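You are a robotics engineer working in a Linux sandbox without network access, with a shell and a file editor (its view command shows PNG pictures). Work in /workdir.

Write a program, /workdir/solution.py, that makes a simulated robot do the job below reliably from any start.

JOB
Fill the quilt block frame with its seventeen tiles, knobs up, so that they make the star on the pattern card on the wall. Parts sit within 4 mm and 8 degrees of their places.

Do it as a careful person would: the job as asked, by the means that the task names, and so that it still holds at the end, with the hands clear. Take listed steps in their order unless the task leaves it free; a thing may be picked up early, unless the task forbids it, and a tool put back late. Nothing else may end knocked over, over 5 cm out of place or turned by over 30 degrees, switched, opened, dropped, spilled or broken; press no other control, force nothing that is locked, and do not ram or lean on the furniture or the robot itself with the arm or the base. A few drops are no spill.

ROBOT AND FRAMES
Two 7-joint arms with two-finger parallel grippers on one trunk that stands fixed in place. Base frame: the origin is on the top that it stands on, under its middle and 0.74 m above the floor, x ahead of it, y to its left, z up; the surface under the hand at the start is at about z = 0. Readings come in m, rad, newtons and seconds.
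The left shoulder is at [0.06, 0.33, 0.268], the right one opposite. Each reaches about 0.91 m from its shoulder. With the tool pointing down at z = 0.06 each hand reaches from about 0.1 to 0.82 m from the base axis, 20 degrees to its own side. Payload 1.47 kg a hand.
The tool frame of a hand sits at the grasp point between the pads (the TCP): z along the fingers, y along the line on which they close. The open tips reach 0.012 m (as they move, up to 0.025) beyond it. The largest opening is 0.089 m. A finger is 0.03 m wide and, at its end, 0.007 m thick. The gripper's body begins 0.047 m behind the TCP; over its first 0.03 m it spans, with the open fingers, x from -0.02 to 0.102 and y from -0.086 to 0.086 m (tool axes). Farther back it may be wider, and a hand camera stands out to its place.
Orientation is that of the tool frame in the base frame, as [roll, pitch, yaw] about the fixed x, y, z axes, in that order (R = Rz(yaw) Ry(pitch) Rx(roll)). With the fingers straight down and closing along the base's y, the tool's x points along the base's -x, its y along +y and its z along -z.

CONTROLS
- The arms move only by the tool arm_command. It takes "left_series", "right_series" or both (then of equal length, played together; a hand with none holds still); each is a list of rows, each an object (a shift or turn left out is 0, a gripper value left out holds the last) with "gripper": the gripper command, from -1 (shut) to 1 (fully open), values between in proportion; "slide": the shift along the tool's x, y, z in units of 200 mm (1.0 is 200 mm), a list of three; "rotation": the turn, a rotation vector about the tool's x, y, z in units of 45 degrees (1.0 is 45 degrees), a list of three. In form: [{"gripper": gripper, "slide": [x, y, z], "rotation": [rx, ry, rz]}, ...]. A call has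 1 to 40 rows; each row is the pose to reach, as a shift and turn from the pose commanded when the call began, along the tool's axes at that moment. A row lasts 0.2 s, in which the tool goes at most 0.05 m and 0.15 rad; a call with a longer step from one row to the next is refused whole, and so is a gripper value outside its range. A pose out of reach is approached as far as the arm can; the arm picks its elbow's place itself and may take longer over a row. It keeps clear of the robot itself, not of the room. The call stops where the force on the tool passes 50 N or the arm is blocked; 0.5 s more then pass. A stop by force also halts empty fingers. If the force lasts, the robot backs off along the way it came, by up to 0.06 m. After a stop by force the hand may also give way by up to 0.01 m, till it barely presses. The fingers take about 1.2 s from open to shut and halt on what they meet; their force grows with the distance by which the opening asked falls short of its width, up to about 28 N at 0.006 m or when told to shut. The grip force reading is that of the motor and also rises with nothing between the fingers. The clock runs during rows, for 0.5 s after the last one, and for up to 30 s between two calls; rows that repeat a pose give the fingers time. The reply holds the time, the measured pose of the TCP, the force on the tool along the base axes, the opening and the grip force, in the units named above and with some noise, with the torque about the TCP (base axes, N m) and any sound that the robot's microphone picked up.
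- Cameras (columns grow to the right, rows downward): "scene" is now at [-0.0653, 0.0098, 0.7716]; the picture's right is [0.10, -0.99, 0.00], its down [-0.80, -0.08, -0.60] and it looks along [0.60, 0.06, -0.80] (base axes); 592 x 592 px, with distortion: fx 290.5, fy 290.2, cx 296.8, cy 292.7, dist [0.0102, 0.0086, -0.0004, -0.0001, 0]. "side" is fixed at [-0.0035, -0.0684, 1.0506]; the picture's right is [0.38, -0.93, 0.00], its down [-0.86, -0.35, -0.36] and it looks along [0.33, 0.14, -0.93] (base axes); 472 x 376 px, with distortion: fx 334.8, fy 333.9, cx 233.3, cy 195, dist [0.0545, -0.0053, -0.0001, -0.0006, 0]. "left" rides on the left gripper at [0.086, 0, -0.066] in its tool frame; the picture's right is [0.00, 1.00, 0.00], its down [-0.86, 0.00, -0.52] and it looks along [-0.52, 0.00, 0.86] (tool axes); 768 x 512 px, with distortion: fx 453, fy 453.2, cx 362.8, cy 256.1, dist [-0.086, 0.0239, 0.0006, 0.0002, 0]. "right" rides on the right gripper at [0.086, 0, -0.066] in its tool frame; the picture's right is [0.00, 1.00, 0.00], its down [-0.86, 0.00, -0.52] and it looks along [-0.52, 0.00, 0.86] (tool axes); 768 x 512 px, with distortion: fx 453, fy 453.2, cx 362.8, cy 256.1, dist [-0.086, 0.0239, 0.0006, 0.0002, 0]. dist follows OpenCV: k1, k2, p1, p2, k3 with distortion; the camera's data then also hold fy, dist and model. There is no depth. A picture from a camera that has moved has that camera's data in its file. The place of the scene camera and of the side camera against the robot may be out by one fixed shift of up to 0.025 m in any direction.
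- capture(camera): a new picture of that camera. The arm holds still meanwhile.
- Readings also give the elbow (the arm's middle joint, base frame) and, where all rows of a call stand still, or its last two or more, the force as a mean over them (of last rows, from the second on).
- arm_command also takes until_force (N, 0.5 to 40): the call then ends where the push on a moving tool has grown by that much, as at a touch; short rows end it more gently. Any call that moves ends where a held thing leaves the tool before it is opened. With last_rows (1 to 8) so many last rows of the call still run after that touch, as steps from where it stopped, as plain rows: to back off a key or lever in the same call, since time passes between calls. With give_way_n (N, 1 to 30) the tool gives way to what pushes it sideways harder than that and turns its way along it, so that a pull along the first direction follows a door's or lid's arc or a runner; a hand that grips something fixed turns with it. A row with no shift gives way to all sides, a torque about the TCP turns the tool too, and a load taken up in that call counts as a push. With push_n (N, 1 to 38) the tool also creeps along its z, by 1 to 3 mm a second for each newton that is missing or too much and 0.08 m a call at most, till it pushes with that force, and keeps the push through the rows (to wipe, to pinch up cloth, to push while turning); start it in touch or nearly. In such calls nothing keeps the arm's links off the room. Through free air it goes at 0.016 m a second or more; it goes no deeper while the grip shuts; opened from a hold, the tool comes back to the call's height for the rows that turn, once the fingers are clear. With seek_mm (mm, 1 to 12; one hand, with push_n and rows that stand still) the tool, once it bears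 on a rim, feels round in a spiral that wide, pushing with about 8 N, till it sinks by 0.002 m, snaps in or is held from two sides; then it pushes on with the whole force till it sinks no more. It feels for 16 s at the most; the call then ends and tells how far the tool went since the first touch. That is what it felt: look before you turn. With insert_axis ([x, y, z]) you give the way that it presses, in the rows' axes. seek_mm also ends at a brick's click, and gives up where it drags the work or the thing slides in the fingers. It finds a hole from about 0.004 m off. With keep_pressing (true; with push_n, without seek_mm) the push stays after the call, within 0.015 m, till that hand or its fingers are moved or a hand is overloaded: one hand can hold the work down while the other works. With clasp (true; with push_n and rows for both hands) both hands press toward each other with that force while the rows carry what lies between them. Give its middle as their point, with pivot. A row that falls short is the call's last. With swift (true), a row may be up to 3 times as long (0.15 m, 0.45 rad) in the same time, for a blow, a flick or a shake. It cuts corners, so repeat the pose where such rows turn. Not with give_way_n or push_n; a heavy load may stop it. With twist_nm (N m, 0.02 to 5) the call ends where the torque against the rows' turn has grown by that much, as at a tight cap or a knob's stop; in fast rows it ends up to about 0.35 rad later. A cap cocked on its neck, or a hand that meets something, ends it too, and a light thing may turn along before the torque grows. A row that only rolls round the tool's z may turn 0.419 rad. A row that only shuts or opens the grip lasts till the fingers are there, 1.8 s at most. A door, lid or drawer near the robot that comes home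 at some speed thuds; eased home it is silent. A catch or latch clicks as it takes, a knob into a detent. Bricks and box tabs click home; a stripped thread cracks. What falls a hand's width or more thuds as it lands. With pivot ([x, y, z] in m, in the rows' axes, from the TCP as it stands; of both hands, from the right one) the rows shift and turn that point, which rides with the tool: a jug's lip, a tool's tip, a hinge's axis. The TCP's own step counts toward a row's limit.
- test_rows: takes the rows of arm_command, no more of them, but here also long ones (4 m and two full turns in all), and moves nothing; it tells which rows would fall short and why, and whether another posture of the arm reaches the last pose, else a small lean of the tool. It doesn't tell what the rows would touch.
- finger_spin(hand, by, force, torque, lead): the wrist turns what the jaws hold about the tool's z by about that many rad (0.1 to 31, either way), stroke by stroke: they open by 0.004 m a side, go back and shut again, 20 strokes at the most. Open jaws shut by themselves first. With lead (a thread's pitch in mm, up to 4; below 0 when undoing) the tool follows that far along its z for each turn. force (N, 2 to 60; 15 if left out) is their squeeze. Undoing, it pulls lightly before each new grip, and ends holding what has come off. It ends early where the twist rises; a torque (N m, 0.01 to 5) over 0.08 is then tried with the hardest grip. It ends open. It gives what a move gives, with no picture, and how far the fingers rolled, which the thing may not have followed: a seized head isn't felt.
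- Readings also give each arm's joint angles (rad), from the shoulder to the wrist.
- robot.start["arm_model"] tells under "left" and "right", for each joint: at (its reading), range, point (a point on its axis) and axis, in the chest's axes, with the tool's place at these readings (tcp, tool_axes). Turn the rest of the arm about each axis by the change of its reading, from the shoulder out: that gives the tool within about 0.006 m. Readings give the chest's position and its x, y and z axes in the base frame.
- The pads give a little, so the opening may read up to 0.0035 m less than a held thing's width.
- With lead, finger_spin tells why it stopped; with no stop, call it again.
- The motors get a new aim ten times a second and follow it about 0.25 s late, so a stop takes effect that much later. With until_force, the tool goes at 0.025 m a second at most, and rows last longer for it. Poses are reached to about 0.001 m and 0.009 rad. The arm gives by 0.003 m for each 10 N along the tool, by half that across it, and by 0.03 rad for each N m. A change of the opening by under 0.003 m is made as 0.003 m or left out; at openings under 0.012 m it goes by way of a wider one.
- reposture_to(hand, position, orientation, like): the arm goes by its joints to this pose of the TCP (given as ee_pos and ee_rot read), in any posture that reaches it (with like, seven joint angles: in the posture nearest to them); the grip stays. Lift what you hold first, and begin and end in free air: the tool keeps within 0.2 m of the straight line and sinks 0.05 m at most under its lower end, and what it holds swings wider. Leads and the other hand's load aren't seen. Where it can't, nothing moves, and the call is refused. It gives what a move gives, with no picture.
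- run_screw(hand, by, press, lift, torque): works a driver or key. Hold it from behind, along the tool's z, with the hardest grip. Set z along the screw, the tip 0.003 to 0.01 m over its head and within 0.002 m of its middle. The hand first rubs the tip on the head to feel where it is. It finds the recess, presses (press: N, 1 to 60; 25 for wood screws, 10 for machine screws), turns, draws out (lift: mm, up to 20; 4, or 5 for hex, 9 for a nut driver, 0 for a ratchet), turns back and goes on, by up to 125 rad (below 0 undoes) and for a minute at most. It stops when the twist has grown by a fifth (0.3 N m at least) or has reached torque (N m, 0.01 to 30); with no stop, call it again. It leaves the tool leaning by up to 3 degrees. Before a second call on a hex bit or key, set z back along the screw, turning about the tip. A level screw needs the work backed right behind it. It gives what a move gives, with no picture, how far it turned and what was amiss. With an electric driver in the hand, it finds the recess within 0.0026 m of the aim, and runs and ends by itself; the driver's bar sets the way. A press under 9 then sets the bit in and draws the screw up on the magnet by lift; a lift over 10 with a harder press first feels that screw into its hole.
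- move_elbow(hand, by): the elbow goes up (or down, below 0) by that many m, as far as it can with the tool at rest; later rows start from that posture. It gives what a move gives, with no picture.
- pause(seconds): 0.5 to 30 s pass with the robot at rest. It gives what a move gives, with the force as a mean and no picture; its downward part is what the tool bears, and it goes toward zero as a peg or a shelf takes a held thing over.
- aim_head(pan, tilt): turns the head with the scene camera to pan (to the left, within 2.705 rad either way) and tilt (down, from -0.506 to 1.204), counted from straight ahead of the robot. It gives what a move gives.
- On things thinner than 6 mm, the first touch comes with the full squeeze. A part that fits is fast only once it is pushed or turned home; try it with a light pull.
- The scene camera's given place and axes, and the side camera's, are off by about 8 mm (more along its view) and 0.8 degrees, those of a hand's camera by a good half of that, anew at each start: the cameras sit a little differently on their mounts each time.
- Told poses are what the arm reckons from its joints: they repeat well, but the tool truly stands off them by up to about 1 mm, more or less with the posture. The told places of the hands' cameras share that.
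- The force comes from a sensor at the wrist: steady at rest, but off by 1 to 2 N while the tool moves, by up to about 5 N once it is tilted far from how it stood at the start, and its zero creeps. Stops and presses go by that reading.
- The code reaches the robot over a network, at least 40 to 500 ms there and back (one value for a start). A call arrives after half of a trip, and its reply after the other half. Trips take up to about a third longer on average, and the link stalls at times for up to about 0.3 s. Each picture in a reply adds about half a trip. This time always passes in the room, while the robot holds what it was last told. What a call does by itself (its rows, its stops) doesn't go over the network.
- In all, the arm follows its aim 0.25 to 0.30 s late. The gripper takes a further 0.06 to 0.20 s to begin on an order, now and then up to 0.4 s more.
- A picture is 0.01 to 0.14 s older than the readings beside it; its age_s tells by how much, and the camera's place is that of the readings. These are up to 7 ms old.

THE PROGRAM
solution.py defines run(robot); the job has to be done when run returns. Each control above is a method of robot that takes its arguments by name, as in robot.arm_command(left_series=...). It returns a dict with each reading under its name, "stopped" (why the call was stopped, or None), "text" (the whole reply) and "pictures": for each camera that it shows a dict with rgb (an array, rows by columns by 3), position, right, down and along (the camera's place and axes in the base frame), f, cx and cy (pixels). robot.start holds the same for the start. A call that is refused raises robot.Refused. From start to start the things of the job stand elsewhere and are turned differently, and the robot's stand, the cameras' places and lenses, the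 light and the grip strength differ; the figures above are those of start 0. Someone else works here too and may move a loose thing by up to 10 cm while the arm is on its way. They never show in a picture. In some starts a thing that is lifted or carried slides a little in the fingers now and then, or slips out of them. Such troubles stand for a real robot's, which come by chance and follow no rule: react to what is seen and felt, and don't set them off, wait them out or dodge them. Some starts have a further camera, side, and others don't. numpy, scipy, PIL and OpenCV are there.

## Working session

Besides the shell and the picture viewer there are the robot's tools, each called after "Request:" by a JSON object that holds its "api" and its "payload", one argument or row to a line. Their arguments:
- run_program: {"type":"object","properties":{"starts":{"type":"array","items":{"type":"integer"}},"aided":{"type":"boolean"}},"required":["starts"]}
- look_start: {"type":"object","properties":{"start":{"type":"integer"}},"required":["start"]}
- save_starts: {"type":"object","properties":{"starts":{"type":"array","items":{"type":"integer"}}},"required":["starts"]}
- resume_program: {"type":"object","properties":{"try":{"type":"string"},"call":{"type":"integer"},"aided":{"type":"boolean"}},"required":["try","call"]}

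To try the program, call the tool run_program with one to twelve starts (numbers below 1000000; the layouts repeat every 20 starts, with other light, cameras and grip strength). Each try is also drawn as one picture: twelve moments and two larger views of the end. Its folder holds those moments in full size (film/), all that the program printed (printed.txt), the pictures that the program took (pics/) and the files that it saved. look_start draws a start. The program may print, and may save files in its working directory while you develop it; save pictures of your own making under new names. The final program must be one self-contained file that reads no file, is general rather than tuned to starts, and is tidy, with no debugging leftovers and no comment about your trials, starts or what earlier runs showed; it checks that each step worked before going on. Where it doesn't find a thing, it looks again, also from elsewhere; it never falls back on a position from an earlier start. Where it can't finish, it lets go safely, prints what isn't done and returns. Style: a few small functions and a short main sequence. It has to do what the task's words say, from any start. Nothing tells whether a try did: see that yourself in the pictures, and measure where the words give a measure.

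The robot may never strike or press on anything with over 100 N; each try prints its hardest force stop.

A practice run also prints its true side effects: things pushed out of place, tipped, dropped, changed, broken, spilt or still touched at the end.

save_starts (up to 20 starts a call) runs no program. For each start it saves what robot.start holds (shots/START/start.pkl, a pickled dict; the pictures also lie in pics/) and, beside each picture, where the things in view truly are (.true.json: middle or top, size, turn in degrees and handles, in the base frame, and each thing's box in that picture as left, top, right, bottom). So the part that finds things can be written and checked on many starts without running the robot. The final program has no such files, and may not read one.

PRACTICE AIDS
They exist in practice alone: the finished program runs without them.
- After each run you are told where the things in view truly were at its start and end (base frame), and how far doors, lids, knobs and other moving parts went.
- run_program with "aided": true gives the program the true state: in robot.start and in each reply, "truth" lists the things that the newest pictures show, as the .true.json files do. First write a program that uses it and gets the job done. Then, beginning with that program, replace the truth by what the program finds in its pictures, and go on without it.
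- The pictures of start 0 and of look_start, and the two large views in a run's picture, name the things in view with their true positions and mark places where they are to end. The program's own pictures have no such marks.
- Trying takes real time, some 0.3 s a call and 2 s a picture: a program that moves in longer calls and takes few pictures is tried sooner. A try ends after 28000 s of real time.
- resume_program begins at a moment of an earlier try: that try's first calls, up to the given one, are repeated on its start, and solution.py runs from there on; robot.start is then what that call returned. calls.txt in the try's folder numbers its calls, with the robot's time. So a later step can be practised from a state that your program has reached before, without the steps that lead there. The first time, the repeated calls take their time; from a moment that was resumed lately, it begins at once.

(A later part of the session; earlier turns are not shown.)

View /workdir/tmp/m0.png

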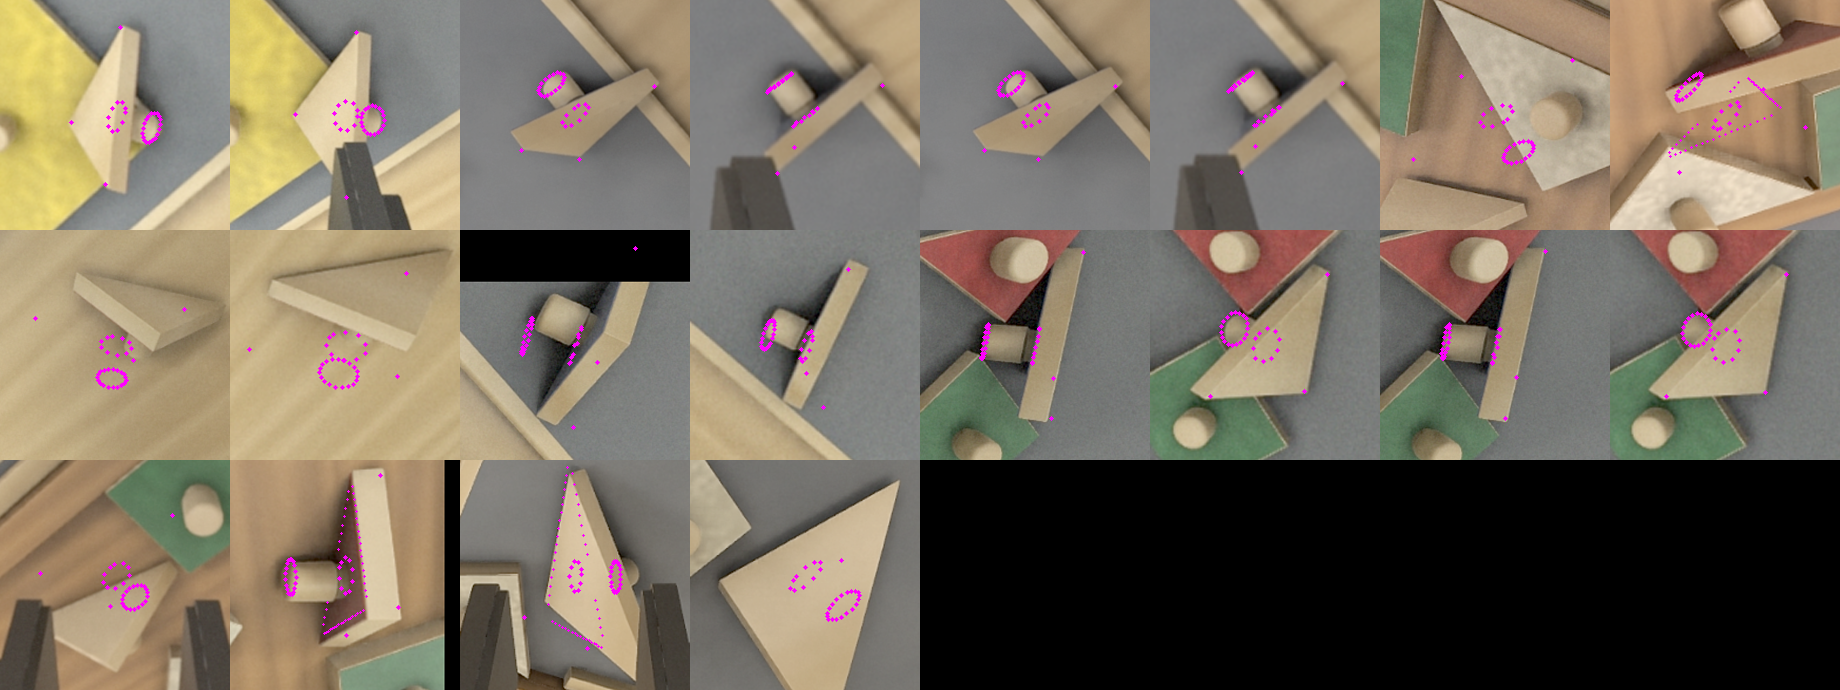

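```bash
cd /workdir && ls && wc -l src/*.py && cat build.sh && cat src/a_vision.py
```

```text
build.sh
pics
runs
shots
solution.py
src
src_008
src_009
src_012
src_013
start0
tmp
  440 src/a_vision.py
  168 src/b_arm.py
  302 src/c_job.py
   33 src/y_stage.py
   47 src/z_dev.py
  990 total
cd /workdir; cat src/a_vision.py src/b_arm.py src/c_job.py > tmp/sol.py
if [ "$1" = final ]; then cp tmp/sol.py solution.py; else cat tmp/sol.py src/z_dev.py > solution.py; fi
python3 -c "import sys; sys.path.insert(0,'/workdir'); sys.dont_write_bytecode=True; import solution"
"""Fill the quilt block frame with its seventeen tiles, as the card on the wall shows.

Poses are 4 x 4 matrices in the base frame; lengths are in m and angles in rad. A tile's own
frame sits at the foot of its knob, z along the knob and x toward a triangle's long side.
"""
import itertools
from collections import Counter
from contextlib import suppress
from dataclasses import dataclass

import cv2
import numpy as np
from scipy.optimize import least_squares
from scipy.spatial.transform import Rotation

MAT_Z, FLOOR_Z, RAIL_Z = 0.0095, 0.0173, 0.025 # mat, floor of the frame, top of its rails
INNER, OUTER = 0.1005, 0.1163                  # half widths of the frame's rails
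THICK, KNOB_HEIGHT, KNOB_RADIUS = 0.009, 0.018, 0.0065
TABLE = np.array([0.41, 0.61])                 # from the frame to the table's edges, where walls stand
FINGER_TIP = 0.025                             # beyond the TCP, with the fingers nearly shut
CARRY_Z = 0.095                                # TCP height at which a held tile clears all knobs
OPEN, SHUT = -0.38, -1.0
ROUNDS, TRIES = 30, 7                          # fresh looks in all, and tries for one seat
ROUGH = np.array([0.004, 0.004, 0.003, 0.1, 0.1, 0.1])   # doubt in a pose: shifts, then turns
UP = np.array([0.0, 0.0, 1.0])
RNG = np.random.default_rng(0)


class Setback(Exception):
    """A step did not work."""


def check(condition, problem):
    if not condition:
        raise Setback(problem)


# ---------------------------------------------------------------- geometry

def pose(position=(0, 0, 0), turn=(0, 0, 0)):
    """Pose (or stack of poses) from positions and rotation vectors."""
    position, turn = np.broadcast_arrays(np.asarray(position, float), np.asarray(turn, float))
    result = np.zeros(position.shape[:-1] + (4, 4))
    result[..., :3, :3] = Rotation.from_rotvec(turn.copy()).as_matrix()
    result[..., :3, 3] = position
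    result[..., 3, 3] = 1
    return result


def apply(poses, points):
    return np.asarray(points) @ poses[..., :3, :3].swapaxes(-1, -2) + poses[..., None, :3, 3]


def shifted(at, shift=(0, 0, 0), turn=(0, 0, 0)):
    """The pose moved along, and turned in place about, the base axes."""
    result = pose(turn=turn) @ at
    result[..., :3, 3] = at[..., :3, 3] + shift
    return result


def turn_between(start, end):
    return Rotation.from_matrix(end[..., :3, :3] @ start[..., :3, :3].swapaxes(-1, -2)).as_rotvec()


def turned(angles, axis=UP):
    return pose(turn=np.outer(angles, axis))


def spins(count):
    """So many turns about z, evenly spread round the circle."""
    return turned(np.arange(count) * 2 * np.pi / count)


def distance(a, b):
    return np.linalg.norm(a[:3, 3] - b[:3, 3])


def tilt(at):
    """The angle between a pose's z axis and the vertical."""
    return np.arccos(np.clip(np.abs(at[..., 2, 2]), 0, 1))


def unit(vectors):
    return vectors / (np.linalg.norm(vectors, axis=-1, keepdims=True) + 1e-12)


def square(side):
    return np.array([(1, -1, 0), (1, 1, 0), (-1, 1, 0), (-1, -1, 0)]) * side / 2


def triangle(leg):
    return np.array([(1, -3, 0), (1, 3, 0), (-2, 0, 0)]) * leg / np.sqrt(18)


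def outline(corners, fractions):
    """Points at these fractions of a polygon's sides, and their outward normals."""
    sides = np.roll(corners, -1, axis=0) - corners
    points = corners[:, None] + sides[:, None] * np.asarray(fractions)[:, None]
    return points.reshape(-1, 3), np.repeat(unit(np.cross(sides, UP)), len(fractions), axis=0)


class Kind:
    """A kind of tile.

    hue: log(R/G) and log(G/B) of its paint, give or take spread.
    channel: the mix of log R, G and B that falls at the paint's edge.
    """

    def __init__(self, name, corners, hue, spread, channel):
        self.name, self.corners = name, corners
        self.hue, self.spread, self.channel = hue, spread, channel
        self.points, self.normals = outline(corners, np.linspace(0.08, 0.92, 18))
        self.symmetry = 4 if len(corners) == 4 else 1
        self.radius = np.linalg.norm(corners, axis=1).max()


class Rails:
    """The top edges of the frame's rails, leaving out where the cleats lie against them."""
    channel = (1, 0, 0)
    inner = outline(square(2 * INNER), np.linspace(0.05, 0.95, 24))
    outer = outline(square(2 * OUTER), np.r_[0.03:0.22:6j, 0.78:0.97:6j])
    points, normals = np.vstack([inner[0], outer[0]]), np.vstack([-inner[1], outer[1]])


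GREEN = Kind("green square", square(0.0482), (-0.42, 0.39), 0.33, (-1, 1.5, -0.5))
CREAM = Kind("cream triangle", triangle(0.0690), (0.07, 0.20), 0.10, (0, 0.2, 0.6))
RED = Kind("red triangle", triangle(0.0467), (0.97, 0.10), 0.50, (1, -1, 0))
BLUE = Kind("blue triangle", triangle(0.0467), (-0.30, -0.41), 0.33, (-0.5, -0.5, 1))
YELLOW = Kind("yellow square", square(0.0982), (0.17, 1.03), 0.32, (-0.5, 1.8, -0.9))
BARE = Kind("unpainted back", square(0.046), (0.17, 0.31), 0.13, None)


@dataclass(eq=False)
class Tile:
    kind: Kind
    pose: np.ndarray

    def offset(self, at):
        """How far its worst corner lies from where that pose would put it."""
        return np.linalg.norm(apply(self.pose - at, self.kind.corners), axis=1).max()

    def is_tipped(self):
        return self.pose[2, 2] < 0.3


# ---------------------------------------------------------------- seeing

def sample(image, pixels):
    flat = pixels.reshape(-1, pixels.shape[-2], 2).astype(np.float32)
    values = cv2.remap(image, flat, None, cv2.INTER_LINEAR, borderMode=cv2.BORDER_REPLICATE)
    return values.reshape(pixels.shape[:-1] + image.shape[2:])


class View:
    """A picture with its camera; mount corrects the told place, cast the colours."""

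    def __init__(self, picture, mount=np.eye(4), cast=(0, 0, 0)):
        self.picture = picture
        axes = np.column_stack([picture[name] for name in ("right", "down", "along")])
        self.camera = pose(picture["position"], Rotation.from_matrix(axes).as_rotvec()) @ mount
        smooth = cv2.GaussianBlur(picture["rgb"].astype(np.float32), (0, 0), 0.7)
        self.logs = np.log(smooth + 4) - np.float32(cast)
        self.clear = np.pad(np.ones(np.subtract(smooth.shape[:2], 12), np.float32), 6)
        self.paints, self.reliefs = {}, {}

    def project(self, points, camera=None):
        camera = self.camera if camera is None else camera
        local = (points - camera[:3, 3]) @ camera[:3, :3]
        depth = np.maximum(local[..., 2], 1e-3)
        x, y = np.clip(local[..., 0] / depth, -2, 2), np.clip(local[..., 1] / depth, -2, 2)
        lens = self.picture
        k1, k2, p1, p2, k3 = lens.get("dist", np.zeros(5))
        r2 = x * x + y * y
        gain = 1 + r2 * (k1 + r2 * (k2 + r2 * k3)) + 2 * (p1 * y + p2 * x)
        return np.stack([(x * gain + p2 * r2) * lens["f"] + lens["cx"],
                         (y * gain + p1 * r2) * lens.get("fy", lens["f"]) + lens["cy"]], axis=-1)

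    def hide_fingers(self, tool, opening):
        for side, (thick, end) in itertools.product((-1, 1), ((0.008, 0.026), (0.018, 0.004))):
            across = side * (opening / 2 + np.array([-0.001, thick]))
            box = list(itertools.product((-0.016, 0.016), across, (-0.045, end)))
            cv2.fillConvexPoly(self.clear, cv2.convexHull(np.int32(self.project(apply(tool, box)))), 0)

    def paint(self, kind):
        """How much each pixel looks like this kind's paint, from 0 to 1."""
        if kind not in self.paints:
            off = np.linalg.norm(np.diff(self.logs, axis=2) + np.float32(kind.hue), axis=2)
            self.paints[kind] = np.clip(2.5 - 2 * off / kind.spread, 0, 1) * self.clear
        return self.paints[kind]

    def relief(self, shape):
        """An image that falls at the edges of the shape's top face."""
        if shape not in self.reliefs:
            self.reliefs[shape] = self.logs @ np.float32(shape.channel)
            if shape is CREAM:   # warmer than the mat, but cooler than bare wood
                self.reliefs[shape] -= 2.6 * np.abs(self.logs[..., 0] - self.logs[..., 2] - sum(shape.hue))
        return self.reliefs[shape]

    def strike_out(self, tile):
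        """Take no more notice of this tile's paint."""
        corners = self.project(apply(tile.pose, 1.15 * tile.kind.corners))
        cv2.fillConvexPoly(self.paint(tile.kind), np.int32(corners), 0)

    def sees(self, at, points):
        """Which points of a face are in view, and behind neither a finger nor the knob."""
        eye = apply(np.linalg.inv(at), [self.camera[:3, 3]])
        rays = eye - points
        rise = rays[..., :2] * KNOB_HEIGHT / np.maximum(rays[..., 2:], 1e-3)
        nearest = np.clip(-(points[:, :2] * rise).sum(-1) / ((rise * rise).sum(-1) + 1e-12), 0, 1)
        miss = np.linalg.norm(points[:, :2] + rise * nearest[..., None], axis=-1)
        in_picture = sample(self.clear, self.project(apply(at, points))) > 0.99
        return in_picture & (miss > KNOB_RADIUS + 0.001) & (unit(eye)[..., 2] > 0.25)


def ground(middle, half_x, half_y, step, z):
    """A level grid of points; rows run along x and columns along y."""
    x, y = np.mgrid[-half_x:half_x + step / 2:step, -half_y:half_y + step / 2:step]
    return np.stack([x + middle[0], y + middle[1], np.full_like(x, z)], axis=-1)


def face_edges(shape, view, poses):
    """For each pose and point of the top face's outline: how plain the edge is, and its weight."""
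    points, step = shape.points[1::3], 0.002 * shape.normals[1::3]
    inside, outside = (view.project(apply(poses, points + s)) for s in (-step, step))
    fall = sample(view.relief(shape), inside) - sample(view.relief(shape), outside)
    contrast = np.clip(fall / 0.25, -0.3, 1)
    if shape is not Rails:
        contrast = (contrast + 0.3) * (sample(view.paint(shape), inside) + 0.3)
    return contrast, view.sees(poses, points)


def silhouette(kind, view, poses):
    """The same for the silhouette of a tile that shows its unpainted back and sides."""
    points, normals = kind.points[1::3], kind.normals[1::3]
    rays = unit(apply(np.linalg.inv(poses), [view.camera[:3, 3]]) - points)
    at_back = (rays * normals).sum(-1, keepdims=True) * rays[..., 2:] > 0
    rim = points - THICK * UP * at_back

    def change(step):
        here, there = (sample(view.logs, view.project(apply(poses, rim + s))) for s in (step, -step))
        return np.linalg.norm(here - there, axis=-1)

    across = change(0.001 * (normals + np.where(at_back, -UP, UP)))
    along = change(0.0014 * np.cross(UP, normals))
    body = view.project(apply(poses, 0.85 * points - 0.7 * THICK * UP))
    bare = np.maximum(sample(view.paint(BARE), body), (rays[..., 2] > 0) & ~at_back[..., 0])
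    contrast = (across - along) / (across + along + 0.05) * (0.3 + 0.7 * bare)
    return contrast, sample(view.clear, body) * np.abs(rays[..., 2])


def standout(shape, views, poses, cue):
    contrast, weight = np.concatenate([cue(shape, view, poses) for view in views], axis=-1)
    return (contrast * weight).sum(-1) / (weight.sum(-1) + 0.1 * len(shape.points))


def search(shape, views, guesses, spread, cue=face_edges):
    """Anneal from the guesses to the pose at which the shape stands out best."""
    count = 1600
    for shrink in 0.6 ** np.arange(7):
        noise = RNG.normal(size=(count, 6)) * spread * shrink
        noise[:len(guesses)] = 0
        poses = shifted(guesses[np.arange(count) % len(guesses)], noise[:, :3], noise[:, 3:])
        guesses, count = poses[np.argsort(-standout(shape, views, poses, cue))[:30]], 450
    return guesses[0]


def find_edges(shape, view, at, reach):
    """Edges within reach of the outline: its points, their pixels and normals, and the count in view.

    Reach and normals are scaled by how far a sound edge may lie off, given blur and unpainted rims.
    """
    slack = np.hypot(1, 0.0005 * view.picture["f"] / distance(view.camera, at))
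    visible = view.sees(at, shape.points)
    pixels, ahead, out = (view.project(apply(at, shape.points + 1e-4 * step))
                          for step in (0, np.cross(UP, shape.normals), shape.normals))
    along = unit(ahead - pixels)
    normals = along[:, ::-1] * (1, -1)
    normals *= np.sign((normals * (out - pixels)).sum(1, keepdims=True))
    offsets = np.arange(-reach * slack - 1.5, reach * slack + 1.6, 0.5)
    lines = pixels[:, None] + offsets[:, None] * normals[:, None]
    profile = np.mean([sample(view.relief(shape), lines + k * along[:, None]) for k in (-1.5, 0, 1.5)], axis=0)
    profile = np.maximum(profile, profile.max(axis=1, keepdims=True) - 0.55)   # the first fall counts
    if shape is CREAM:
        profile = np.minimum.accumulate(profile, axis=1)
    fall = (profile[:, :-4] - profile[:, 4:]) * sample(view.clear, lines[:, 2:-2])
    peak = fall[:, 1:-1].argmax(1) + 1
    before, top, after = (fall[np.arange(len(peak)), peak + k] for k in (-1, 0, 1))
    offset = offsets[peak + 2] + 0.25 * (before - after) / np.minimum(before - 2 * top + after, -1e-6)
    good = visible & (top > 0.04) & (top >= np.maximum(before, after))
    return shape.points[good], (pixels + offset[:, None] * normals)[good], normals[good] / slack, visible.sum()


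def fit(shape, views, model, doubt, guesses):
    """Fit model(x) -> (shape's pose, camera mount) to the edges; doubt is how far x may stray.

    Returns the model's result and the share of the visible outline that lies on edges.
    """
    x = np.zeros(len(doubt) + 1)   # the last one is how much blur swells the outline

    def misses(x):
        at, mount = model(x[:-1] * doubt)
        return np.concatenate([
            ((view.project(apply(at, points), view.camera @ mount) - pixels) * normals).sum(1)
            for view, (points, pixels, normals, _) in zip(views, edges)]) + 0.15 * x[-1]

    for reach in (4, 2.5, 1.5):
        edges = [find_edges(shape, view, at, reach) for view, at in zip(views, guesses)]
        weights = 1
        for _ in range(3):
            x = least_squares(lambda x: np.r_[weights * misses(x), x], x, method="lm").x
            weights = 1 / np.hypot(1, misses(x) * 3 / reach)
        at, mount = model(x[:-1] * doubt)
        guesses = [view.camera @ np.linalg.inv(view.camera @ mount) @ at for view in views]
    return at, mount, (np.abs(misses(x)) < 1).sum() / max(sum(edge[3] for edge in edges), 12)


def refine(tile, views, doubt, axes=np.eye(3), guess=None):
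    """The tile fitted to the edges near the guess, and how well the views bear it out, from 0 to 1."""
    def model(x):
        return shifted(tile.pose, axes @ x[:3], axes @ x[3:]), np.eye(4)

    guesses = [tile.pose if guess is None else guess] * len(views)
    at, _, share = fit(tile.kind, views, model, doubt, guesses)
    inside = tile.kind.points - 0.003 * tile.kind.normals
    knob = np.outer(np.linspace(0.3, 1, len(inside)), KNOB_HEIGHT * UP)
    weights = (1.5, 0 if tile.kind is CREAM else -1)   # the bare knob can pass for cream, but for no other paint
    paint = np.concatenate([(weights @ sample(view.paint(tile.kind), view.project(apply(at, [inside, knob]))))
                            [view.sees(at, inside)] for view in views])
    return Tile(tile.kind, at), share * min(1, paint.sum() / max(len(paint), 1))


def tipped_poses(kind, onto_knob=False):
    """Yield rough poses of a tile on each of its sides, on edge or fallen over onto its knob."""
    for point, normal in list(zip(*outline(kind.corners, [0.5])))[::kind.symmetry]:
        lean = np.arctan2(KNOB_HEIGHT, KNOB_RADIUS - point @ normal) if onto_knob else 1.65
        yield spins(24) @ pose((point @ normal * np.sin(lean) - THICK) * UP, lean * np.cross(UP, normal))


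def painted_spots(kind, views, grid):
    """Yield the spots of the grid that show a patch of this kind's colour, the plainest first."""
    pixels = [view.project(grid) for view in views]
    cover = sum(sample(view.clear, at) for view, at in zip(views, pixels))
    too_wide = np.ones((int(kind.radius / 0.0015),) * 2)
    fresh = grid[..., 0] > 0.09   # ahead of the robot's own feet
    for _ in range(14):
        paint = [cv2.blur(sample(view.paint(kind), at), (5, 5)) for view, at in zip(views, pixels)]
        blobs = sum(paint) / np.maximum(cover, 1) if kind in (CREAM, BARE) else np.max(paint, axis=0)
        blobs = cv2.GaussianBlur(blobs, (0, 0), kind.radius / 0.012)
        blobs = cv2.morphologyEx(blobs, cv2.MORPH_TOPHAT, too_wide) * fresh
        if blobs.max() > 0.15:
            spot = grid.reshape(-1, 3)[blobs.argmax()]
            fresh &= np.linalg.norm(grid - spot, axis=2) > 0.5 * kind.radius
            yield spot


def find_tiles(kind, views, grid):
    """Yield the tiles of this kind whose paint shows over the grid, those with the knob up first."""
    for rests in ([spins(24)], list(tipped_poses(kind))):
        for spot in painted_spots(kind, views, grid):
            patch = spot + kind.points / 2
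            near = sorted(views, key=lambda view: -sample(view.paint(kind), view.project(patch)).sum())[:3]
            guesses = [Tile(kind, search(kind, near, pose(spot) @ rest, 2 * ROUGH)) for rest in rests]
            tile, support = max((refine(guess, near, ROUGH) for guess in guesses), key=lambda fit: fit[1])
            if support > 0.7:
                for view in views:
                    view.strike_out(tile)
                yield tile


def find_overturned(kind, views, grid):
    """The plainest tile of this kind's shape that lies with its paint down, in a list, if any."""
    poses = []
    for spot in painted_spots(BARE, views, grid + THICK * UP):
        near = sorted(views, key=lambda view: distance(view.camera, pose(spot))
                      - sample(view.clear, view.project(spot + kind.points)).mean())[:6]
        for rest in tipped_poses(kind, onto_knob=True):
            at = search(kind, near, pose(spot - THICK * UP) @ rest, 2 * ROUGH, silhouette)
            poses.append((standout(kind, near, at, silhouette), at))
    return [Tile(kind, at) for score, at in sorted(poses, key=lambda fit: -fit[0])[:1] if score > 0.55]


def find_frame(view):
    """The frame's rough pose: a warm square amid the grey mat, which lies on the warm table."""
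    grid = ground((0.375, 0), 0.376, 0.752, 0.004, RAIL_Z)
    warmth = sample(view.logs[..., 0] - view.logs[..., 2], view.project(grid))
    x, y = np.abs(ground((0, 0), 0.22, 0.4, 0.004, 0)[..., :2]).transpose(2, 0, 1)
    wood = np.float32((x > 0.16) | (np.maximum(x, y) < OUTER))
    _, match, _, (column, row) = cv2.minMaxLoc(cv2.matchTemplate(warmth, wood, cv2.TM_CCOEFF_NORMED))
    check(match > 0.5, "the frame is not in view")
    return pose(grid[row + len(x) // 2, column + len(x[0]) // 2])


def read_card(view, frame):
    """The star's seats in the frame's axes, in the order of filling: from the rails inward."""
    wall = apply(frame @ pose((TABLE[0], 0, 0.3), (0, -np.pi / 2, 0)), ground((0, 0), 0.29, 0.6, 0.002, 0))
    logs = sample(view.logs, view.project(wall))
    yellow = cv2.blur(logs[..., :2].min(axis=2) - logs[..., 2], (3, 3))
    peak = cv2.erode(yellow, np.ones((21, 21)))
    _, labels, boxes, middles = cv2.connectedComponentsWithStats(np.uint8(yellow > 0.7 * peak.max()))
    centre = labels.flat[peak.argmax()]
    scale = np.sqrt(boxes[centre, cv2.CC_STAT_AREA]) / 0.1

    def places(x, y, yaw):
        return list(spins(4) @ pose((x, y, FLOOR_Z + THICK - RAIL_Z), yaw * UP))

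    points = places(0.2 / 3, 0.1 / 3, -np.pi / 4) + places(0.2 / 3, -0.1 / 3, np.pi / 4)
    redness = sample(logs @ np.float32((1, 0, -1)), middles[centre] - scale * np.array(points)[:, 1::-1, 3])
    redness -= redness.mean()
    check((redness > 0.3).sum() == (redness < -0.3).sum() == 4, "the pattern card can't be read")
    return ([Tile(GREEN, at) for at in places(0.075, 0.075, 0)]
            + [Tile(CREAM, at) for at in places(0.25 / 3, 0, 0)]
            + [Tile(RED if red > 0 else BLUE, at) for red, at in zip(redness, points)]
            + [Tile(YELLOW, places(0, 0, 0)[0])])


def calibrate(views, rough):
    """The frame's pose and the camera's mount that agree with all views of the empty frame."""
    guesses = [search(Rails, [view], rough[None], (0.02, 0.02, 0.012, 0, 0, 0.03)) for view in views]
    middle = np.median([at[:3, 3] for at in guesses], axis=0)
    yaw = np.median([turn_between(np.eye(4), at)[2] for at in guesses])

    def model(x):
        return pose((*(middle[:2] + x[:2]), RAIL_Z), (0, 0, yaw + x[2])), pose(x[3:6], x[6:])

    return fit(Rails, views, model, (0.01, 0.01, 0.05, 0.006, 0.006, 0.01, 0.012, 0.012, 0.012), guesses)


def follow_frame(views, frame):
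    """The frame's pose, measured anew close to the known one."""
    at, _, support = fit(Rails, views, lambda x: (shifted(frame, (*x[:2], 0), x[2] * UP), np.eye(4)),
                         (0.004, 0.004, 0.03), [frame] * len(views))
    return at if support > 0.45 else frame


def colour_cast(views, frame):
    """The camera's colour cast, read off the grey mat on both sides of the frame."""
    mat = np.vstack([apply(frame, ground((0, y), 0.14, 0.15, 0.005, MAT_Z - RAIL_Z)) for y in (-0.3, 0.3)])
    logs = np.vstack([sample(view.logs, view.project(mat))[sample(view.clear, view.project(mat)) > 0.99]
                      for view in views])
    return np.median(logs - logs[:, 1:2], axis=0)
```

```bash
cd /workdir && cat src/b_arm.py
```

```text
# ---------------------------------------------------------------- moving

DOWN = pose(turn=(np.pi, 0, 0))   # the tool pointing down, its camera toward x
HAND = [(x, side * y, z) for side in (-1, 1) for x, y, z in   # corners of the gripper and its camera
        ((-0.02, 0.06, -0.047), (0.02, 0.06, -0.047), (0.102, 0.025, -0.047), (0.115, 0.025, -0.08))]


def hover(tools):
    """The poses from which the hand closes in on these."""
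    return shifted(tools @ pose(-0.06 * UP), 0.025 * UP)


class Arm:
    """One arm with its gripper and camera; frame is where this arm sees the quilt frame."""

    def __init__(self, robot, name):
        self.robot, self.name, self.frame = robot, name, None
        self.side = 1 if name == "left" else -1
        model, chest = robot.start["arm_model"][name], np.array(robot.start["chest position"])
        self.joints, self.axes = chest + model["point"], unit(np.array(model["axis"]))
        self.first_angles, self.limits = np.array(model["at"]), np.array(model["range"])
        self.first_tool = pose(chest + model["tcp"], -Rotation.from_matrix(model["tool_axes"]).as_rotvec())
        self.mount, self.cast = np.eye(4), np.zeros(3)
        self.reply = robot.start
        self.aim = self.tool()

    def read(self, reading):
        return self.reply[f"{self.name}_{reading}"]

    def tool(self):
        return pose(self.read("ee_pos"), Rotation.from_euler("xyz", self.read("ee_rot")).as_rotvec())

    def holds_tile(self):
        return THICK - 0.004 < self.read("grip_width") < 2 * KNOB_RADIUS + 0.006

    def forward(self, angles):
        """For each row of joint angles: the tool's pose, and the joints' places and axes."""
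        moved, joints, axes = np.eye(4), [], []
        for joint, axis, angle in zip(self.joints, self.axes, (angles - self.first_angles).T):
            moved = moved @ pose(joint, np.outer(angle, axis)) @ pose(-joint)
            joints.append(moved[:, :3] @ (*joint, 1))
            axes.append(moved[:, :3, :3] @ axis)
        return moved @ self.first_tool, np.stack(joints, axis=1), np.stack(axes, axis=1)

    def postures(self, tools):
        """Joint angles that reach, or come near, each tool pose with the elbow upright."""
        bearing = (apply(tools, [(0, 0, -0.25)])[:, 0] - self.joints[0]) @ (1, 1j, 0)
        angles = np.tile([0, 0, 0, 2.2, 0, 0.9, 0], (len(tools), 1))
        angles[:, 0] = -self.side * np.angle(bearing)
        angles[:, 6] = self.side * np.angle(tools[:, :3, 0] @ (1, 1j, 0) / bearing)
        for _ in range(12):
            reached, joints, axes = self.forward(angles)
            axes[:, 2] = 0
            rates = np.concatenate([np.cross(axes, reached[:, None, :3, 3] - joints), axes], axis=2)
            miss = np.hstack([(tools - reached)[:, :3, 3], turn_between(reached, tools)])[..., None]
            step = (rates @ np.linalg.solve(rates.swapaxes(1, 2) @ rates + 1e-5 * np.eye(6), miss))[..., 0]
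            angles += step / np.maximum(1, 2.5 * np.abs(step).max(axis=1, keepdims=True))
        return angles

    def wall_gap(self, tools, joints):
        """The room between the walls and the elbow, wrist and hand."""
        x, y, _ = (np.hstack([joints[:, 3:], apply(tools, HAND)]) - self.frame[:3, 3]).transpose(2, 0, 1)
        return (np.minimum(TABLE[0] - x, TABLE[1] - np.abs(y)) - np.repeat((0.07, 0), (4, len(HAND)))).min(axis=1)

    def effort(self, tools):
        """How awkward each tool pose is; infinite where out of reach or too near to something."""
        angles = self.postures(tools)
        reached, joints, _ = self.forward(angles)
        hand, gap = apply(tools, HAND), self.wall_gap(tools, joints)
        margin = np.minimum(angles - self.limits[:, 0], self.limits[:, 1] - angles)
        safe = ((np.abs(reached - tools).max(axis=(1, 2)) < 0.001) & (margin.min(axis=1) > 0.04)
                & (margin[:, 6] > 0.15) & (margin[:, 4] > 1) & (angles[:, 5] > 0.2) & (gap > 0.022)
                & (np.linalg.norm((hand - self.joints[0])[..., :2], axis=2).min(axis=1) > 0.085)
                & (hand[..., 2].min(axis=1) > FLOOR_Z + THICK + KNOB_HEIGHT))
        cramp = np.maximum(0.2 - margin, 0).sum(axis=1) + 3 * np.maximum(0.05 - gap, 0)
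        return np.where(safe, 2 * tilt(tools) ** 2 + 0.05 * (angles[:, 4::2] ** 2).sum(axis=1) + 6 * cramp, np.inf)

    def easiest(self, tools, extra=0):
        cost = self.effort(tools) + extra
        check(np.isfinite(cost.min()), f"the {self.name} arm can't reach there safely")
        return tools[cost.argmin()]

    def travel(self, goal, splits=2):
        """Go by the joints to the goal; in parts if the direct way would sag or come near a wall."""
        angles = np.linspace(self.read("joint angles"), self.postures(goal[None])[0], 11)
        tools, joints, _ = self.forward(angles)
        room = np.minimum([tools[:, 2, 3], self.wall_gap(tools, joints)], [[0.12], [0.05]])
        if splits and (room.min(axis=1) < room[:, ::10].min(axis=1) - 0.004).any():
            inward = self.frame[:3, 3] + (0.08, 0.15 * self.side, 0) - tools[5, :3, 3]
            self.travel(shifted(tools[5], (*(0.3 * inward[:2]), tools[::10, 2, 3].mean() - tools[5, 2, 3])), splits - 1)
            return self.travel(goal, splits - 1)
        self.reply = self.robot.reposture_to(
            hand=self.name, position=goal[:3, 3].tolist(), like=angles[-1].tolist(),
            orientation=Rotation.from_matrix(goal[:3, :3]).as_euler("xyz").tolist())
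        self.arrive(goal)

    def arrive(self, goal):
        there = not self.reply["stopped"] and distance(self.tool(), goal) < 0.004
        self.aim = goal if there else self.tool()
        check(there, f"the {self.name} arm fell short: {self.reply['stopped']}")

    def command(self, path, gripper=None, **options):
        rows = [{"slide": (step[:3, 3] / 0.2).tolist(),
                 "rotation": (turn_between(np.eye(4), step) / (np.pi / 4)).tolist(),
                 **({} if gripper is None else {"gripper": gripper})}
                for step in np.linalg.inv(self.aim) @ path]
        self.reply = self.robot.arm_command(**{f"{self.name}_series": rows}, **options)

    def line(self, goal, step):
        shift, turn = (goal - self.aim)[:3, 3], turn_between(self.aim, goal)
        count = int(max(np.linalg.norm(shift) / step, np.linalg.norm(turn) / 0.12)) + 1
        return np.array([shifted(self.aim, shift * k / count, turn * k / count) for k in range(1, count + 1)])

    def move(self, goal, step=0.02):
        self.command(self.line(goal, step))
        self.arrive(goal)

    def feel(self, goal):
        """Go slowly toward the goal, and stop at a touch."""
        self.command(self.line(goal, 0.003), until_force=3.5)
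        self.aim = min(self.line(goal, 0.0002), key=lambda at: distance(at, self.tool())) \
            if self.reply["stopped"] else goal

    def grip(self, gripper):
        self.command(self.aim[None], gripper)

    def let_go(self):
        """Open the fingers, and draw them back if they are down among the tiles."""
        self.grip(OPEN)
        if self.aim[2, 3] < CARRY_Z - 0.005:
            for goal in (self.aim @ pose(-0.03 * UP), hover(self.aim)):
                self.move(goal, 0.012)

    def park(self):
        goal = pose(self.frame[:3, 3] + (0.08, 0.36 * self.side, 0.25)) @ DOWN
        if distance(self.aim, goal) > 0.002:
            self.travel(goal)

    def look(self):
        view = View(self.robot.capture(camera=self.name)["pictures"][self.name], self.mount, self.cast)
        view.hide_fingers(self.tool(), self.read("grip_width"))
        return view

    def look_at(self, spot, height, yaw, aside=0):
        """A view of a spot given from the frame, from the bearing nearest to yaw that is in reach."""
        around = pose((*(self.frame[:2, 3] + spot), height), yaw * UP) @ spins(16)
        tools = around @ DOWN @ pose((0.42 * height - 0.058, aside, 0))
        self.travel(self.easiest(tools, -5 * spins(16)[:, 0, 0]))
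        return self.look()

    def scan(self, rows, height, yaw):
        """Yield views over this arm's side of the table, as far as they are in reach."""
        for index, x in enumerate(rows):
            for y in (0.42, 0.25, 0.06)[::(-1) ** index]:
                with suppress(Setback):
                    yield self.look_at((x, y * self.side), height, yaw * self.side)

    def calibrate(self, swing):
        """Measure the empty frame, and with it the camera's mount and colour cast."""
        self.mount, self.cast = np.eye(4), np.zeros(3)
        bearing = np.angle((self.frame[:3, 3] - self.joints[0]) @ (1, 1j, 0)) + swing
        views = [self.look_at((0, 0), height, bearing + sign * yaw, sign * aside)
                 for height, yaw, aside in ((0.2, -1.57, 0.08), (0.14, 0, 0.05), (0.25, 0, 0.12)) for sign in (1, -1)]
        frame, mount, support = calibrate(views, self.frame)
        check(support > 0.85, f"the {self.name} camera can't make out the frame")
        self.frame, self.mount, self.cast = frame, mount, colour_cast(views, frame)
```

```bash
cd /workdir && cat src/c_job.py
```

```text
# ---------------------------------------------------------------- handling a tile
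# A grip is the tool's pose in the tile's own frame.

SNUG, ROOMY = 1.012, 0.92   # a tile's distance from the frame's middle, as a share of that on the card
SLANT = 0.55                # the most that the fingers may lean among the knobs in the frame
SLIDE = np.array([0.001, 0.0006, 0.003, 0.008, 0.04, 0.08])   # doubt in the pose of a held tile


def seat_pose(arm, seat, spread=SNUG):
    return arm.frame @ shifted(seat.pose, seat.pose[:3, 3] * (spread - 1, spread - 1, 0))


def lifted(tool, kind, grip):
    """The tool pose raised till the held tile clears all knobs."""
    lowest = apply(tool @ np.linalg.inv(grip), kind.corners)[:, 2].min()
    return shifted(tool, max(CARRY_Z - FINGER_TIP - lowest, 0.025) * UP)


def lifting_effort(arm, tools):
    return arm.effort(tools) + 0.2 * arm.effort(shifted(tools, 0.055 * UP))


def choose_grip(arm, tile, seat):
    """The grip to close on the tile's knob, and what it becomes as the pads square the knob up."""
    yaw, pitch, roll = (part.ravel() for part in np.meshgrid(
        np.arange(24) * np.pi / 12, np.arange(-9, 15) / 10, np.linspace(-0.3, 0.3, 5)))
    depth = KNOB_HEIGHT - 0.002 - 0.007 * np.abs(np.sin(pitch)) - 0.015 * np.abs(roll)
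    on_knob = pose(KNOB_HEIGHT * UP, np.outer(yaw, UP)) @ DOWN
    pitched = turned(pitch, (0, 1, 0)) @ pose(np.outer(depth - FINGER_TIP, UP))
    closing, holding = on_knob @ turned(roll, (1, 0, 0)) @ pitched, on_knob @ pitched
    placing = np.min([lifting_effort(arm, seat_pose(arm, seat) @ spin @ holding[2::5])
                      for spin in spins(tile.kind.symmetry)], axis=0).repeat(5)
    cost = (lifting_effort(arm, tile.pose @ closing) + 0.1 * arm.effort(hover(tile.pose @ closing))
            + np.minimum(placing + 3 * (np.abs(pitch) > SLANT), 3)
            + 2 * np.abs(pitch) + (4 + 10 * np.abs(pitch)) * np.abs(roll))
    check(np.isfinite(cost.min()), f"a {tile.kind.name} lies out of reach")
    return closing[cost.argmin()], holding[cost.argmin()]


def find_again(arm, tile, doubt=0.3 * ROUGH):
    """The tile as the hand's camera shows it now; doubt runs along the pads, across them and up the knob."""
    views = [arm.look()]
    across, knob = arm.tool()[:3, 1], tile.pose[:3, 2]
    axes = np.column_stack([np.cross(across, knob), across, knob])
    found, support = refine(tile, views, doubt, axes)
    for wider in (1, 3):
        if support < 0.88:
            guess = search(tile.kind, views, tile.pose[None], wider * ROUGH)
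            other = refine(tile, views, 2 * wider * doubt, axes, guess)
            found, support = other if other[1] > support + 0.1 else (found, support)
    check(support > 0.6, f"a {tile.kind.name} is not seen where it was")
    return found


def lift(arm, tile, closing, holding):
    """From above, close in on the tile with the given grip and raise it."""
    goal = tile.pose @ closing
    arm.move(goal @ pose(-0.025 * UP))
    arm.feel(goal)
    check(distance(arm.aim, goal) < 0.008, f"the fingers met something over a {tile.kind.name}")
    arm.grip(SHUT)
    check(arm.holds_tile(), f"the fingers missed a {tile.kind.name}")
    arm.move(lifted(arm.aim, tile.kind, holding), 0.01)


def pick(arm, tile, seat):
    """Lift the tile by its knob; returns the grip."""
    for _ in range(3):
        closing, holding = choose_grip(arm, tile, seat)
        arm.travel(hover(tile.pose @ closing))
        expected, tile = tile, find_again(arm, tile)
        if tile.offset(expected.pose) < 0.005:
            lift(arm, tile, closing, holding)
            return holding
    raise Setback(f"a {tile.kind.name} is seen in a new place each time")


def pick_by_faces(arm, tile):
    """Lift a tipped tile by the part that stands up beyond its knob; returns the grip."""
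    x, y, _ = tile.kind.points[np.linalg.norm(tile.kind.points, axis=1) > 0.019].T
    bearing, side, roll = (part.ravel() for part in np.meshgrid(np.arctan2(y, x), (-1, 1), (-0.25, 0, 0.25)))
    grips = (turned(bearing) @ pose((0.011, 0, -THICK / 2), (0, -np.pi / 2, 0)) @ turned(side * np.pi / 2)
             @ turned(roll, (1, 0, 0)) @ pose(-FINGER_TIP * UP))
    goal = arm.easiest(tile.pose @ grips, arm.effort(hover(tile.pose @ grips)) + 6 * np.abs(roll))
    grip = np.linalg.inv(tile.pose) @ goal
    arm.travel(hover(goal))
    lift(arm, tile, grip, grip)
    return grip


def measure_grip(arm, kind, grip):
    """The grip as the camera shows it, since the tile may have slid in the fingers."""
    check(arm.holds_tile(), f"a {kind.name} slipped out of the fingers")
    held = find_again(arm, Tile(kind, arm.tool() @ np.linalg.inv(grip)), SLIDE)
    return np.linalg.inv(held.pose) @ arm.tool()


def carry(arm, kind, grip, tools, extra=0):
    """Bring the held tile over the easiest of these tool poses; returns the tile's pose down there."""
    tool = arm.easiest(tools, lifting_effort(arm, tools) + extra)
    arm.travel(lifted(tool, kind, grip))
    return tool @ np.linalg.inv(grip)


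def corner_first(kind, corner):
    """A tile's way into a tight hole: dip one corner, snug it up to the neighbours, and level out."""
    out = unit(corner)
    lean = 0.007 / np.diff(np.sort(kind.corners @ out))[-1]
    dipped = pose(corner + 0.005 * UP, lean * np.cross(UP, out)) @ pose(-corner)
    return [pose(-0.004 * out) @ dipped, pose(0.002 * out) @ dipped, pose(0.001 * out)]


def place(arm, seat, first_grip, hemmed_in):
    """Lower the held tile to the frame's floor, a little inward if there is room, and slide it home."""
    kind = seat.kind
    check(tilt(first_grip) < SLANT, f"a {kind.name} needs a straighter grip")
    entries = seat_pose(arm, seat, 1 if hemmed_in else ROOMY) @ spins(kind.symmetry)
    entry = carry(arm, kind, first_grip, entries @ first_grip)
    slide = (seat_pose(arm, seat) - entry)[:3, 3]
    for corner in kind.corners[::-1]:
        grip = measure_grip(arm, kind, first_grip)
        path = entry @ (hemmed_in * corner_first(kind, corner) + [pose(-0.005 * UP)]) @ grip
        arm.move(arm.easiest(lifted(path[0], kind, grip)[None]))
        for goal in path:
            arm.feel(goal)
            if (arm.aim - goal)[2, 3] > 0.002:
                break
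        height = (arm.tool() - entry @ grip)[2, 3]
        if height < 0.0045:
            arm.move(shifted(entry @ grip, slide + (height + 0.001) * UP), 0.002)
            return arm.let_go()
        arm.move(lifted(arm.aim, kind, grip), 0.01)
        hemmed_in = True
    raise Setback(f"a {kind.name} won't go into its seat")


def carry_aside(arm, kind, grip, spot):
    """Bring the held tile over the spot, as level as the hand can set it down."""
    upright = unit(np.cross(grip[:3, 2], -UP)) * tilt(grip)
    eased = turned(np.linspace(0, 1, 16), upright) @ grip
    tools = (pose(spot) @ spins(24)[:, None] @ eased).reshape(-1, 4, 4)
    carry(arm, kind, grip, tools, 20 * tilt(tools @ np.linalg.inv(grip)) ** 2)


def is_seated(arm, seat, views, play):
    """Whether a tile lies flat in the seat, with no corner farther off than play."""
    at = seat_pose(arm, seat, 1.005)
    tile, support = refine(Tile(seat.kind, at), views, ROUGH * (0.5, 0.5, 0.1, 0.03, 0.03, 0.5))
    return support > 0.7 and tile.offset(at) < play


# ---------------------------------------------------------------- the job

class Quilt:
    """The arms, the star's seats, which of them are filled, and where loose tiles were seen."""

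    def __init__(self, robot):
        self.robot = robot
        self.arms, self.seats, self.filled, self.loose = [], [], [], []
        self.tries = Counter()

    def scene(self):
        return View(self.robot.capture(camera="scene")["pictures"]["scene"])

    def use(self, arm):
        """Get the other arms out of this one's way."""
        for other in self.arms:
            if other is not arm:
                other.park()
        return arm

    def prepare(self, yaw):
        """Find the frame, read the card and calibrate the hands' cameras; yaw varies the views."""
        self.robot.aim_head(pan=0.3 * np.sin(yaw), tilt=0.85)
        frame = find_frame(self.scene())
        self.arms = self.arms or [Arm(self.robot, name) for name in ("left", "right")]
        for arm in self.arms:
            arm.frame = frame
            arm.grip(OPEN)
            arm.park()
        seats = read_card(self.scene(), frame)
        for arm in self.arms:
            self.use(arm).calibrate(0.4 * np.sin(yaw))
        self.seats = seats

    def inspect(self):
        """Follow the frame if it has crept, and see in which seats a tile sits right."""
        arm = self.use(min(self.arms, key=lambda arm: distance(arm.aim, arm.frame)))
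        views = [arm.look_at((0, 0), 0.25, -arm.side * yaw) for yaw in (2.2, 0.8, -0.6)]
        creep = follow_frame(views, arm.frame) @ np.linalg.inv(arm.frame)
        for each in self.arms:
            each.frame = creep @ each.frame
        self.filled = [seat for seat in self.seats if is_seated(arm, seat, views, 0.0032)]

    def seated(self):
        return [Tile(seat.kind, seat_pose(self.arms[0], seat)) for seat in self.filled]

    def unseen(self):
        """How many tiles of each kind are neither in their seats nor found."""
        return Counter(seat.kind for seat in self.seats) - Counter(tile.kind for tile in self.loose + self.filled)

    def survey(self, yaw):
        """Find the loose tiles from the bearing yaw; if some are missing, look from lower down."""
        grid = ground(self.arms[0].frame[:2, 3], 0.33, 0.55, 0.003, MAT_Z + THICK)
        self.loose, all_views = [], []
        for rows, height in (((0.18, -0.08), 0.25), ((0.25, 0.08, -0.1), 0.14)):
            views = [view for arm in self.arms if self.unseen() for view in self.use(arm).scan(rows, height, yaw)]
            for view, tile in itertools.product(views, self.loose + self.seated()):
                view.strike_out(tile)
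            for kind, count in self.unseen().items():
                self.loose += itertools.islice(find_tiles(kind, views, grid), count)
            all_views += views
        for kind in self.unseen():
            self.loose += find_overturned(kind, all_views, grid)

    def to_do(self):
        return [seat for seat in self.seats if seat not in self.filled and self.tries[seat] < TRIES]

    def next_move(self):
        """A tile and its seat: first what is tipped or lies astray in the frame, then seat by seat."""
        middle = self.arms[0].frame
        astray = [(tile, seat) for seat in self.to_do() for tile in self.loose if tile.kind is seat.kind
                  and (tile.is_tipped() or np.abs(tile.pose - middle)[:2, 3].max() < OUTER + 0.02)]
        if astray:
            tile, seat = min(astray, key=lambda move: (-move[0].pose[2, 3], distance(move[0].pose, move[1].pose)))
        else:
            seat = self.to_do()[0]
            tile = min((tile for tile in self.loose if tile.kind is seat.kind), default=None,
                       key=lambda tile: distance(tile.pose, middle) - 10 * tile.pose[2, 3])
        self.tries[seat] += 1
        check(tile, f"no loose {seat.kind.name} is in view")
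        return tile, seat

    def free_spot(self, arm):
        """The place within easy reach, in the frame or on the mat, that has the most room."""
        spots = ground(arm.frame[:2, 3] + (0, 0.18 * arm.side), 0.1, 0.18, 0.01, FLOOR_Z + THICK).reshape(-1, 3)
        spots = spots[np.linalg.norm((spots - arm.joints[0])[:, :2], axis=1) > 0.28]
        things = np.vstack([apply(arm.frame, Rails.points)] + [
            apply(tile.pose, size * tile.kind.points) for tile in self.loose + self.seated() for size in (0.4, 1)])
        return max(spots, key=lambda spot: np.linalg.norm(things - spot, axis=1).min())

    def hemmed_in(self, seat):
        """Whether there is no room on the seat's inner side from which a tile could slide home."""
        inner = distance(seat.pose, pose()) - 0.005
        return seat.kind is YELLOW or any(
            distance(other.pose, seat.pose) < 0.09 and distance(other.pose, pose()) < inner for other in self.filled)

    def fill(self, tile, seat):
        self.loose.remove(tile)
        arm = self.use(max(self.arms, key=lambda arm: arm.side * (tile.pose - arm.frame)[1, 3]))
        grip = pick_by_faces(arm, tile) if tile.is_tipped() else pick(arm, tile, seat)
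        try:
            place(arm, seat, grip, self.hemmed_in(seat))
        except Setback:
            if arm.holds_tile():
                carry_aside(arm, seat.kind, grip, self.free_spot(arm))
            raise
        if is_seated(arm, seat, [arm.look()], 0.0027):
            self.filled.append(seat)
        else:
            self.loose.append(find_again(arm, Tile(seat.kind, seat_pose(arm, seat))))

    def free_hands(self):
        """Set down and let go of whatever a hand still holds, and raise the hands."""
        for arm in self.arms:
            if arm.holds_tile():
                arm.feel(shifted(arm.aim, (FINGER_TIP - arm.aim[2, 3]) * UP))
            arm.let_go()

    def report(self):
        missing = [seat.kind.name for seat in self.seats if seat not in self.filled]
        if not self.seats:
            print("Not done: no tile is placed, as the frame or the card could not be made out.")
        elif missing:
            print(f"Not done: these tiles are not in their places: {', '.join(missing)}.")
        else:
            print("Done: all seventeen tiles sit in the frame as on the card.")


def run(robot):
    quilt = Quilt(robot)
    for yaw in 2.4 * np.arange(ROUNDS):
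        try:
            quilt.free_hands()
            if quilt.seats:
                quilt.inspect()
            else:
                quilt.prepare(yaw)
            if not quilt.to_do():
                break
            quilt.survey(yaw)
            while quilt.to_do():
                quilt.fill(*quilt.next_move())
        except (Setback, robot.Refused) as problem:
            print(f"Looking again: {problem}")
    with suppress(Setback, robot.Refused):
        quilt.free_hands()
        for arm in quilt.arms:
            arm.park()
    quilt.report()
```

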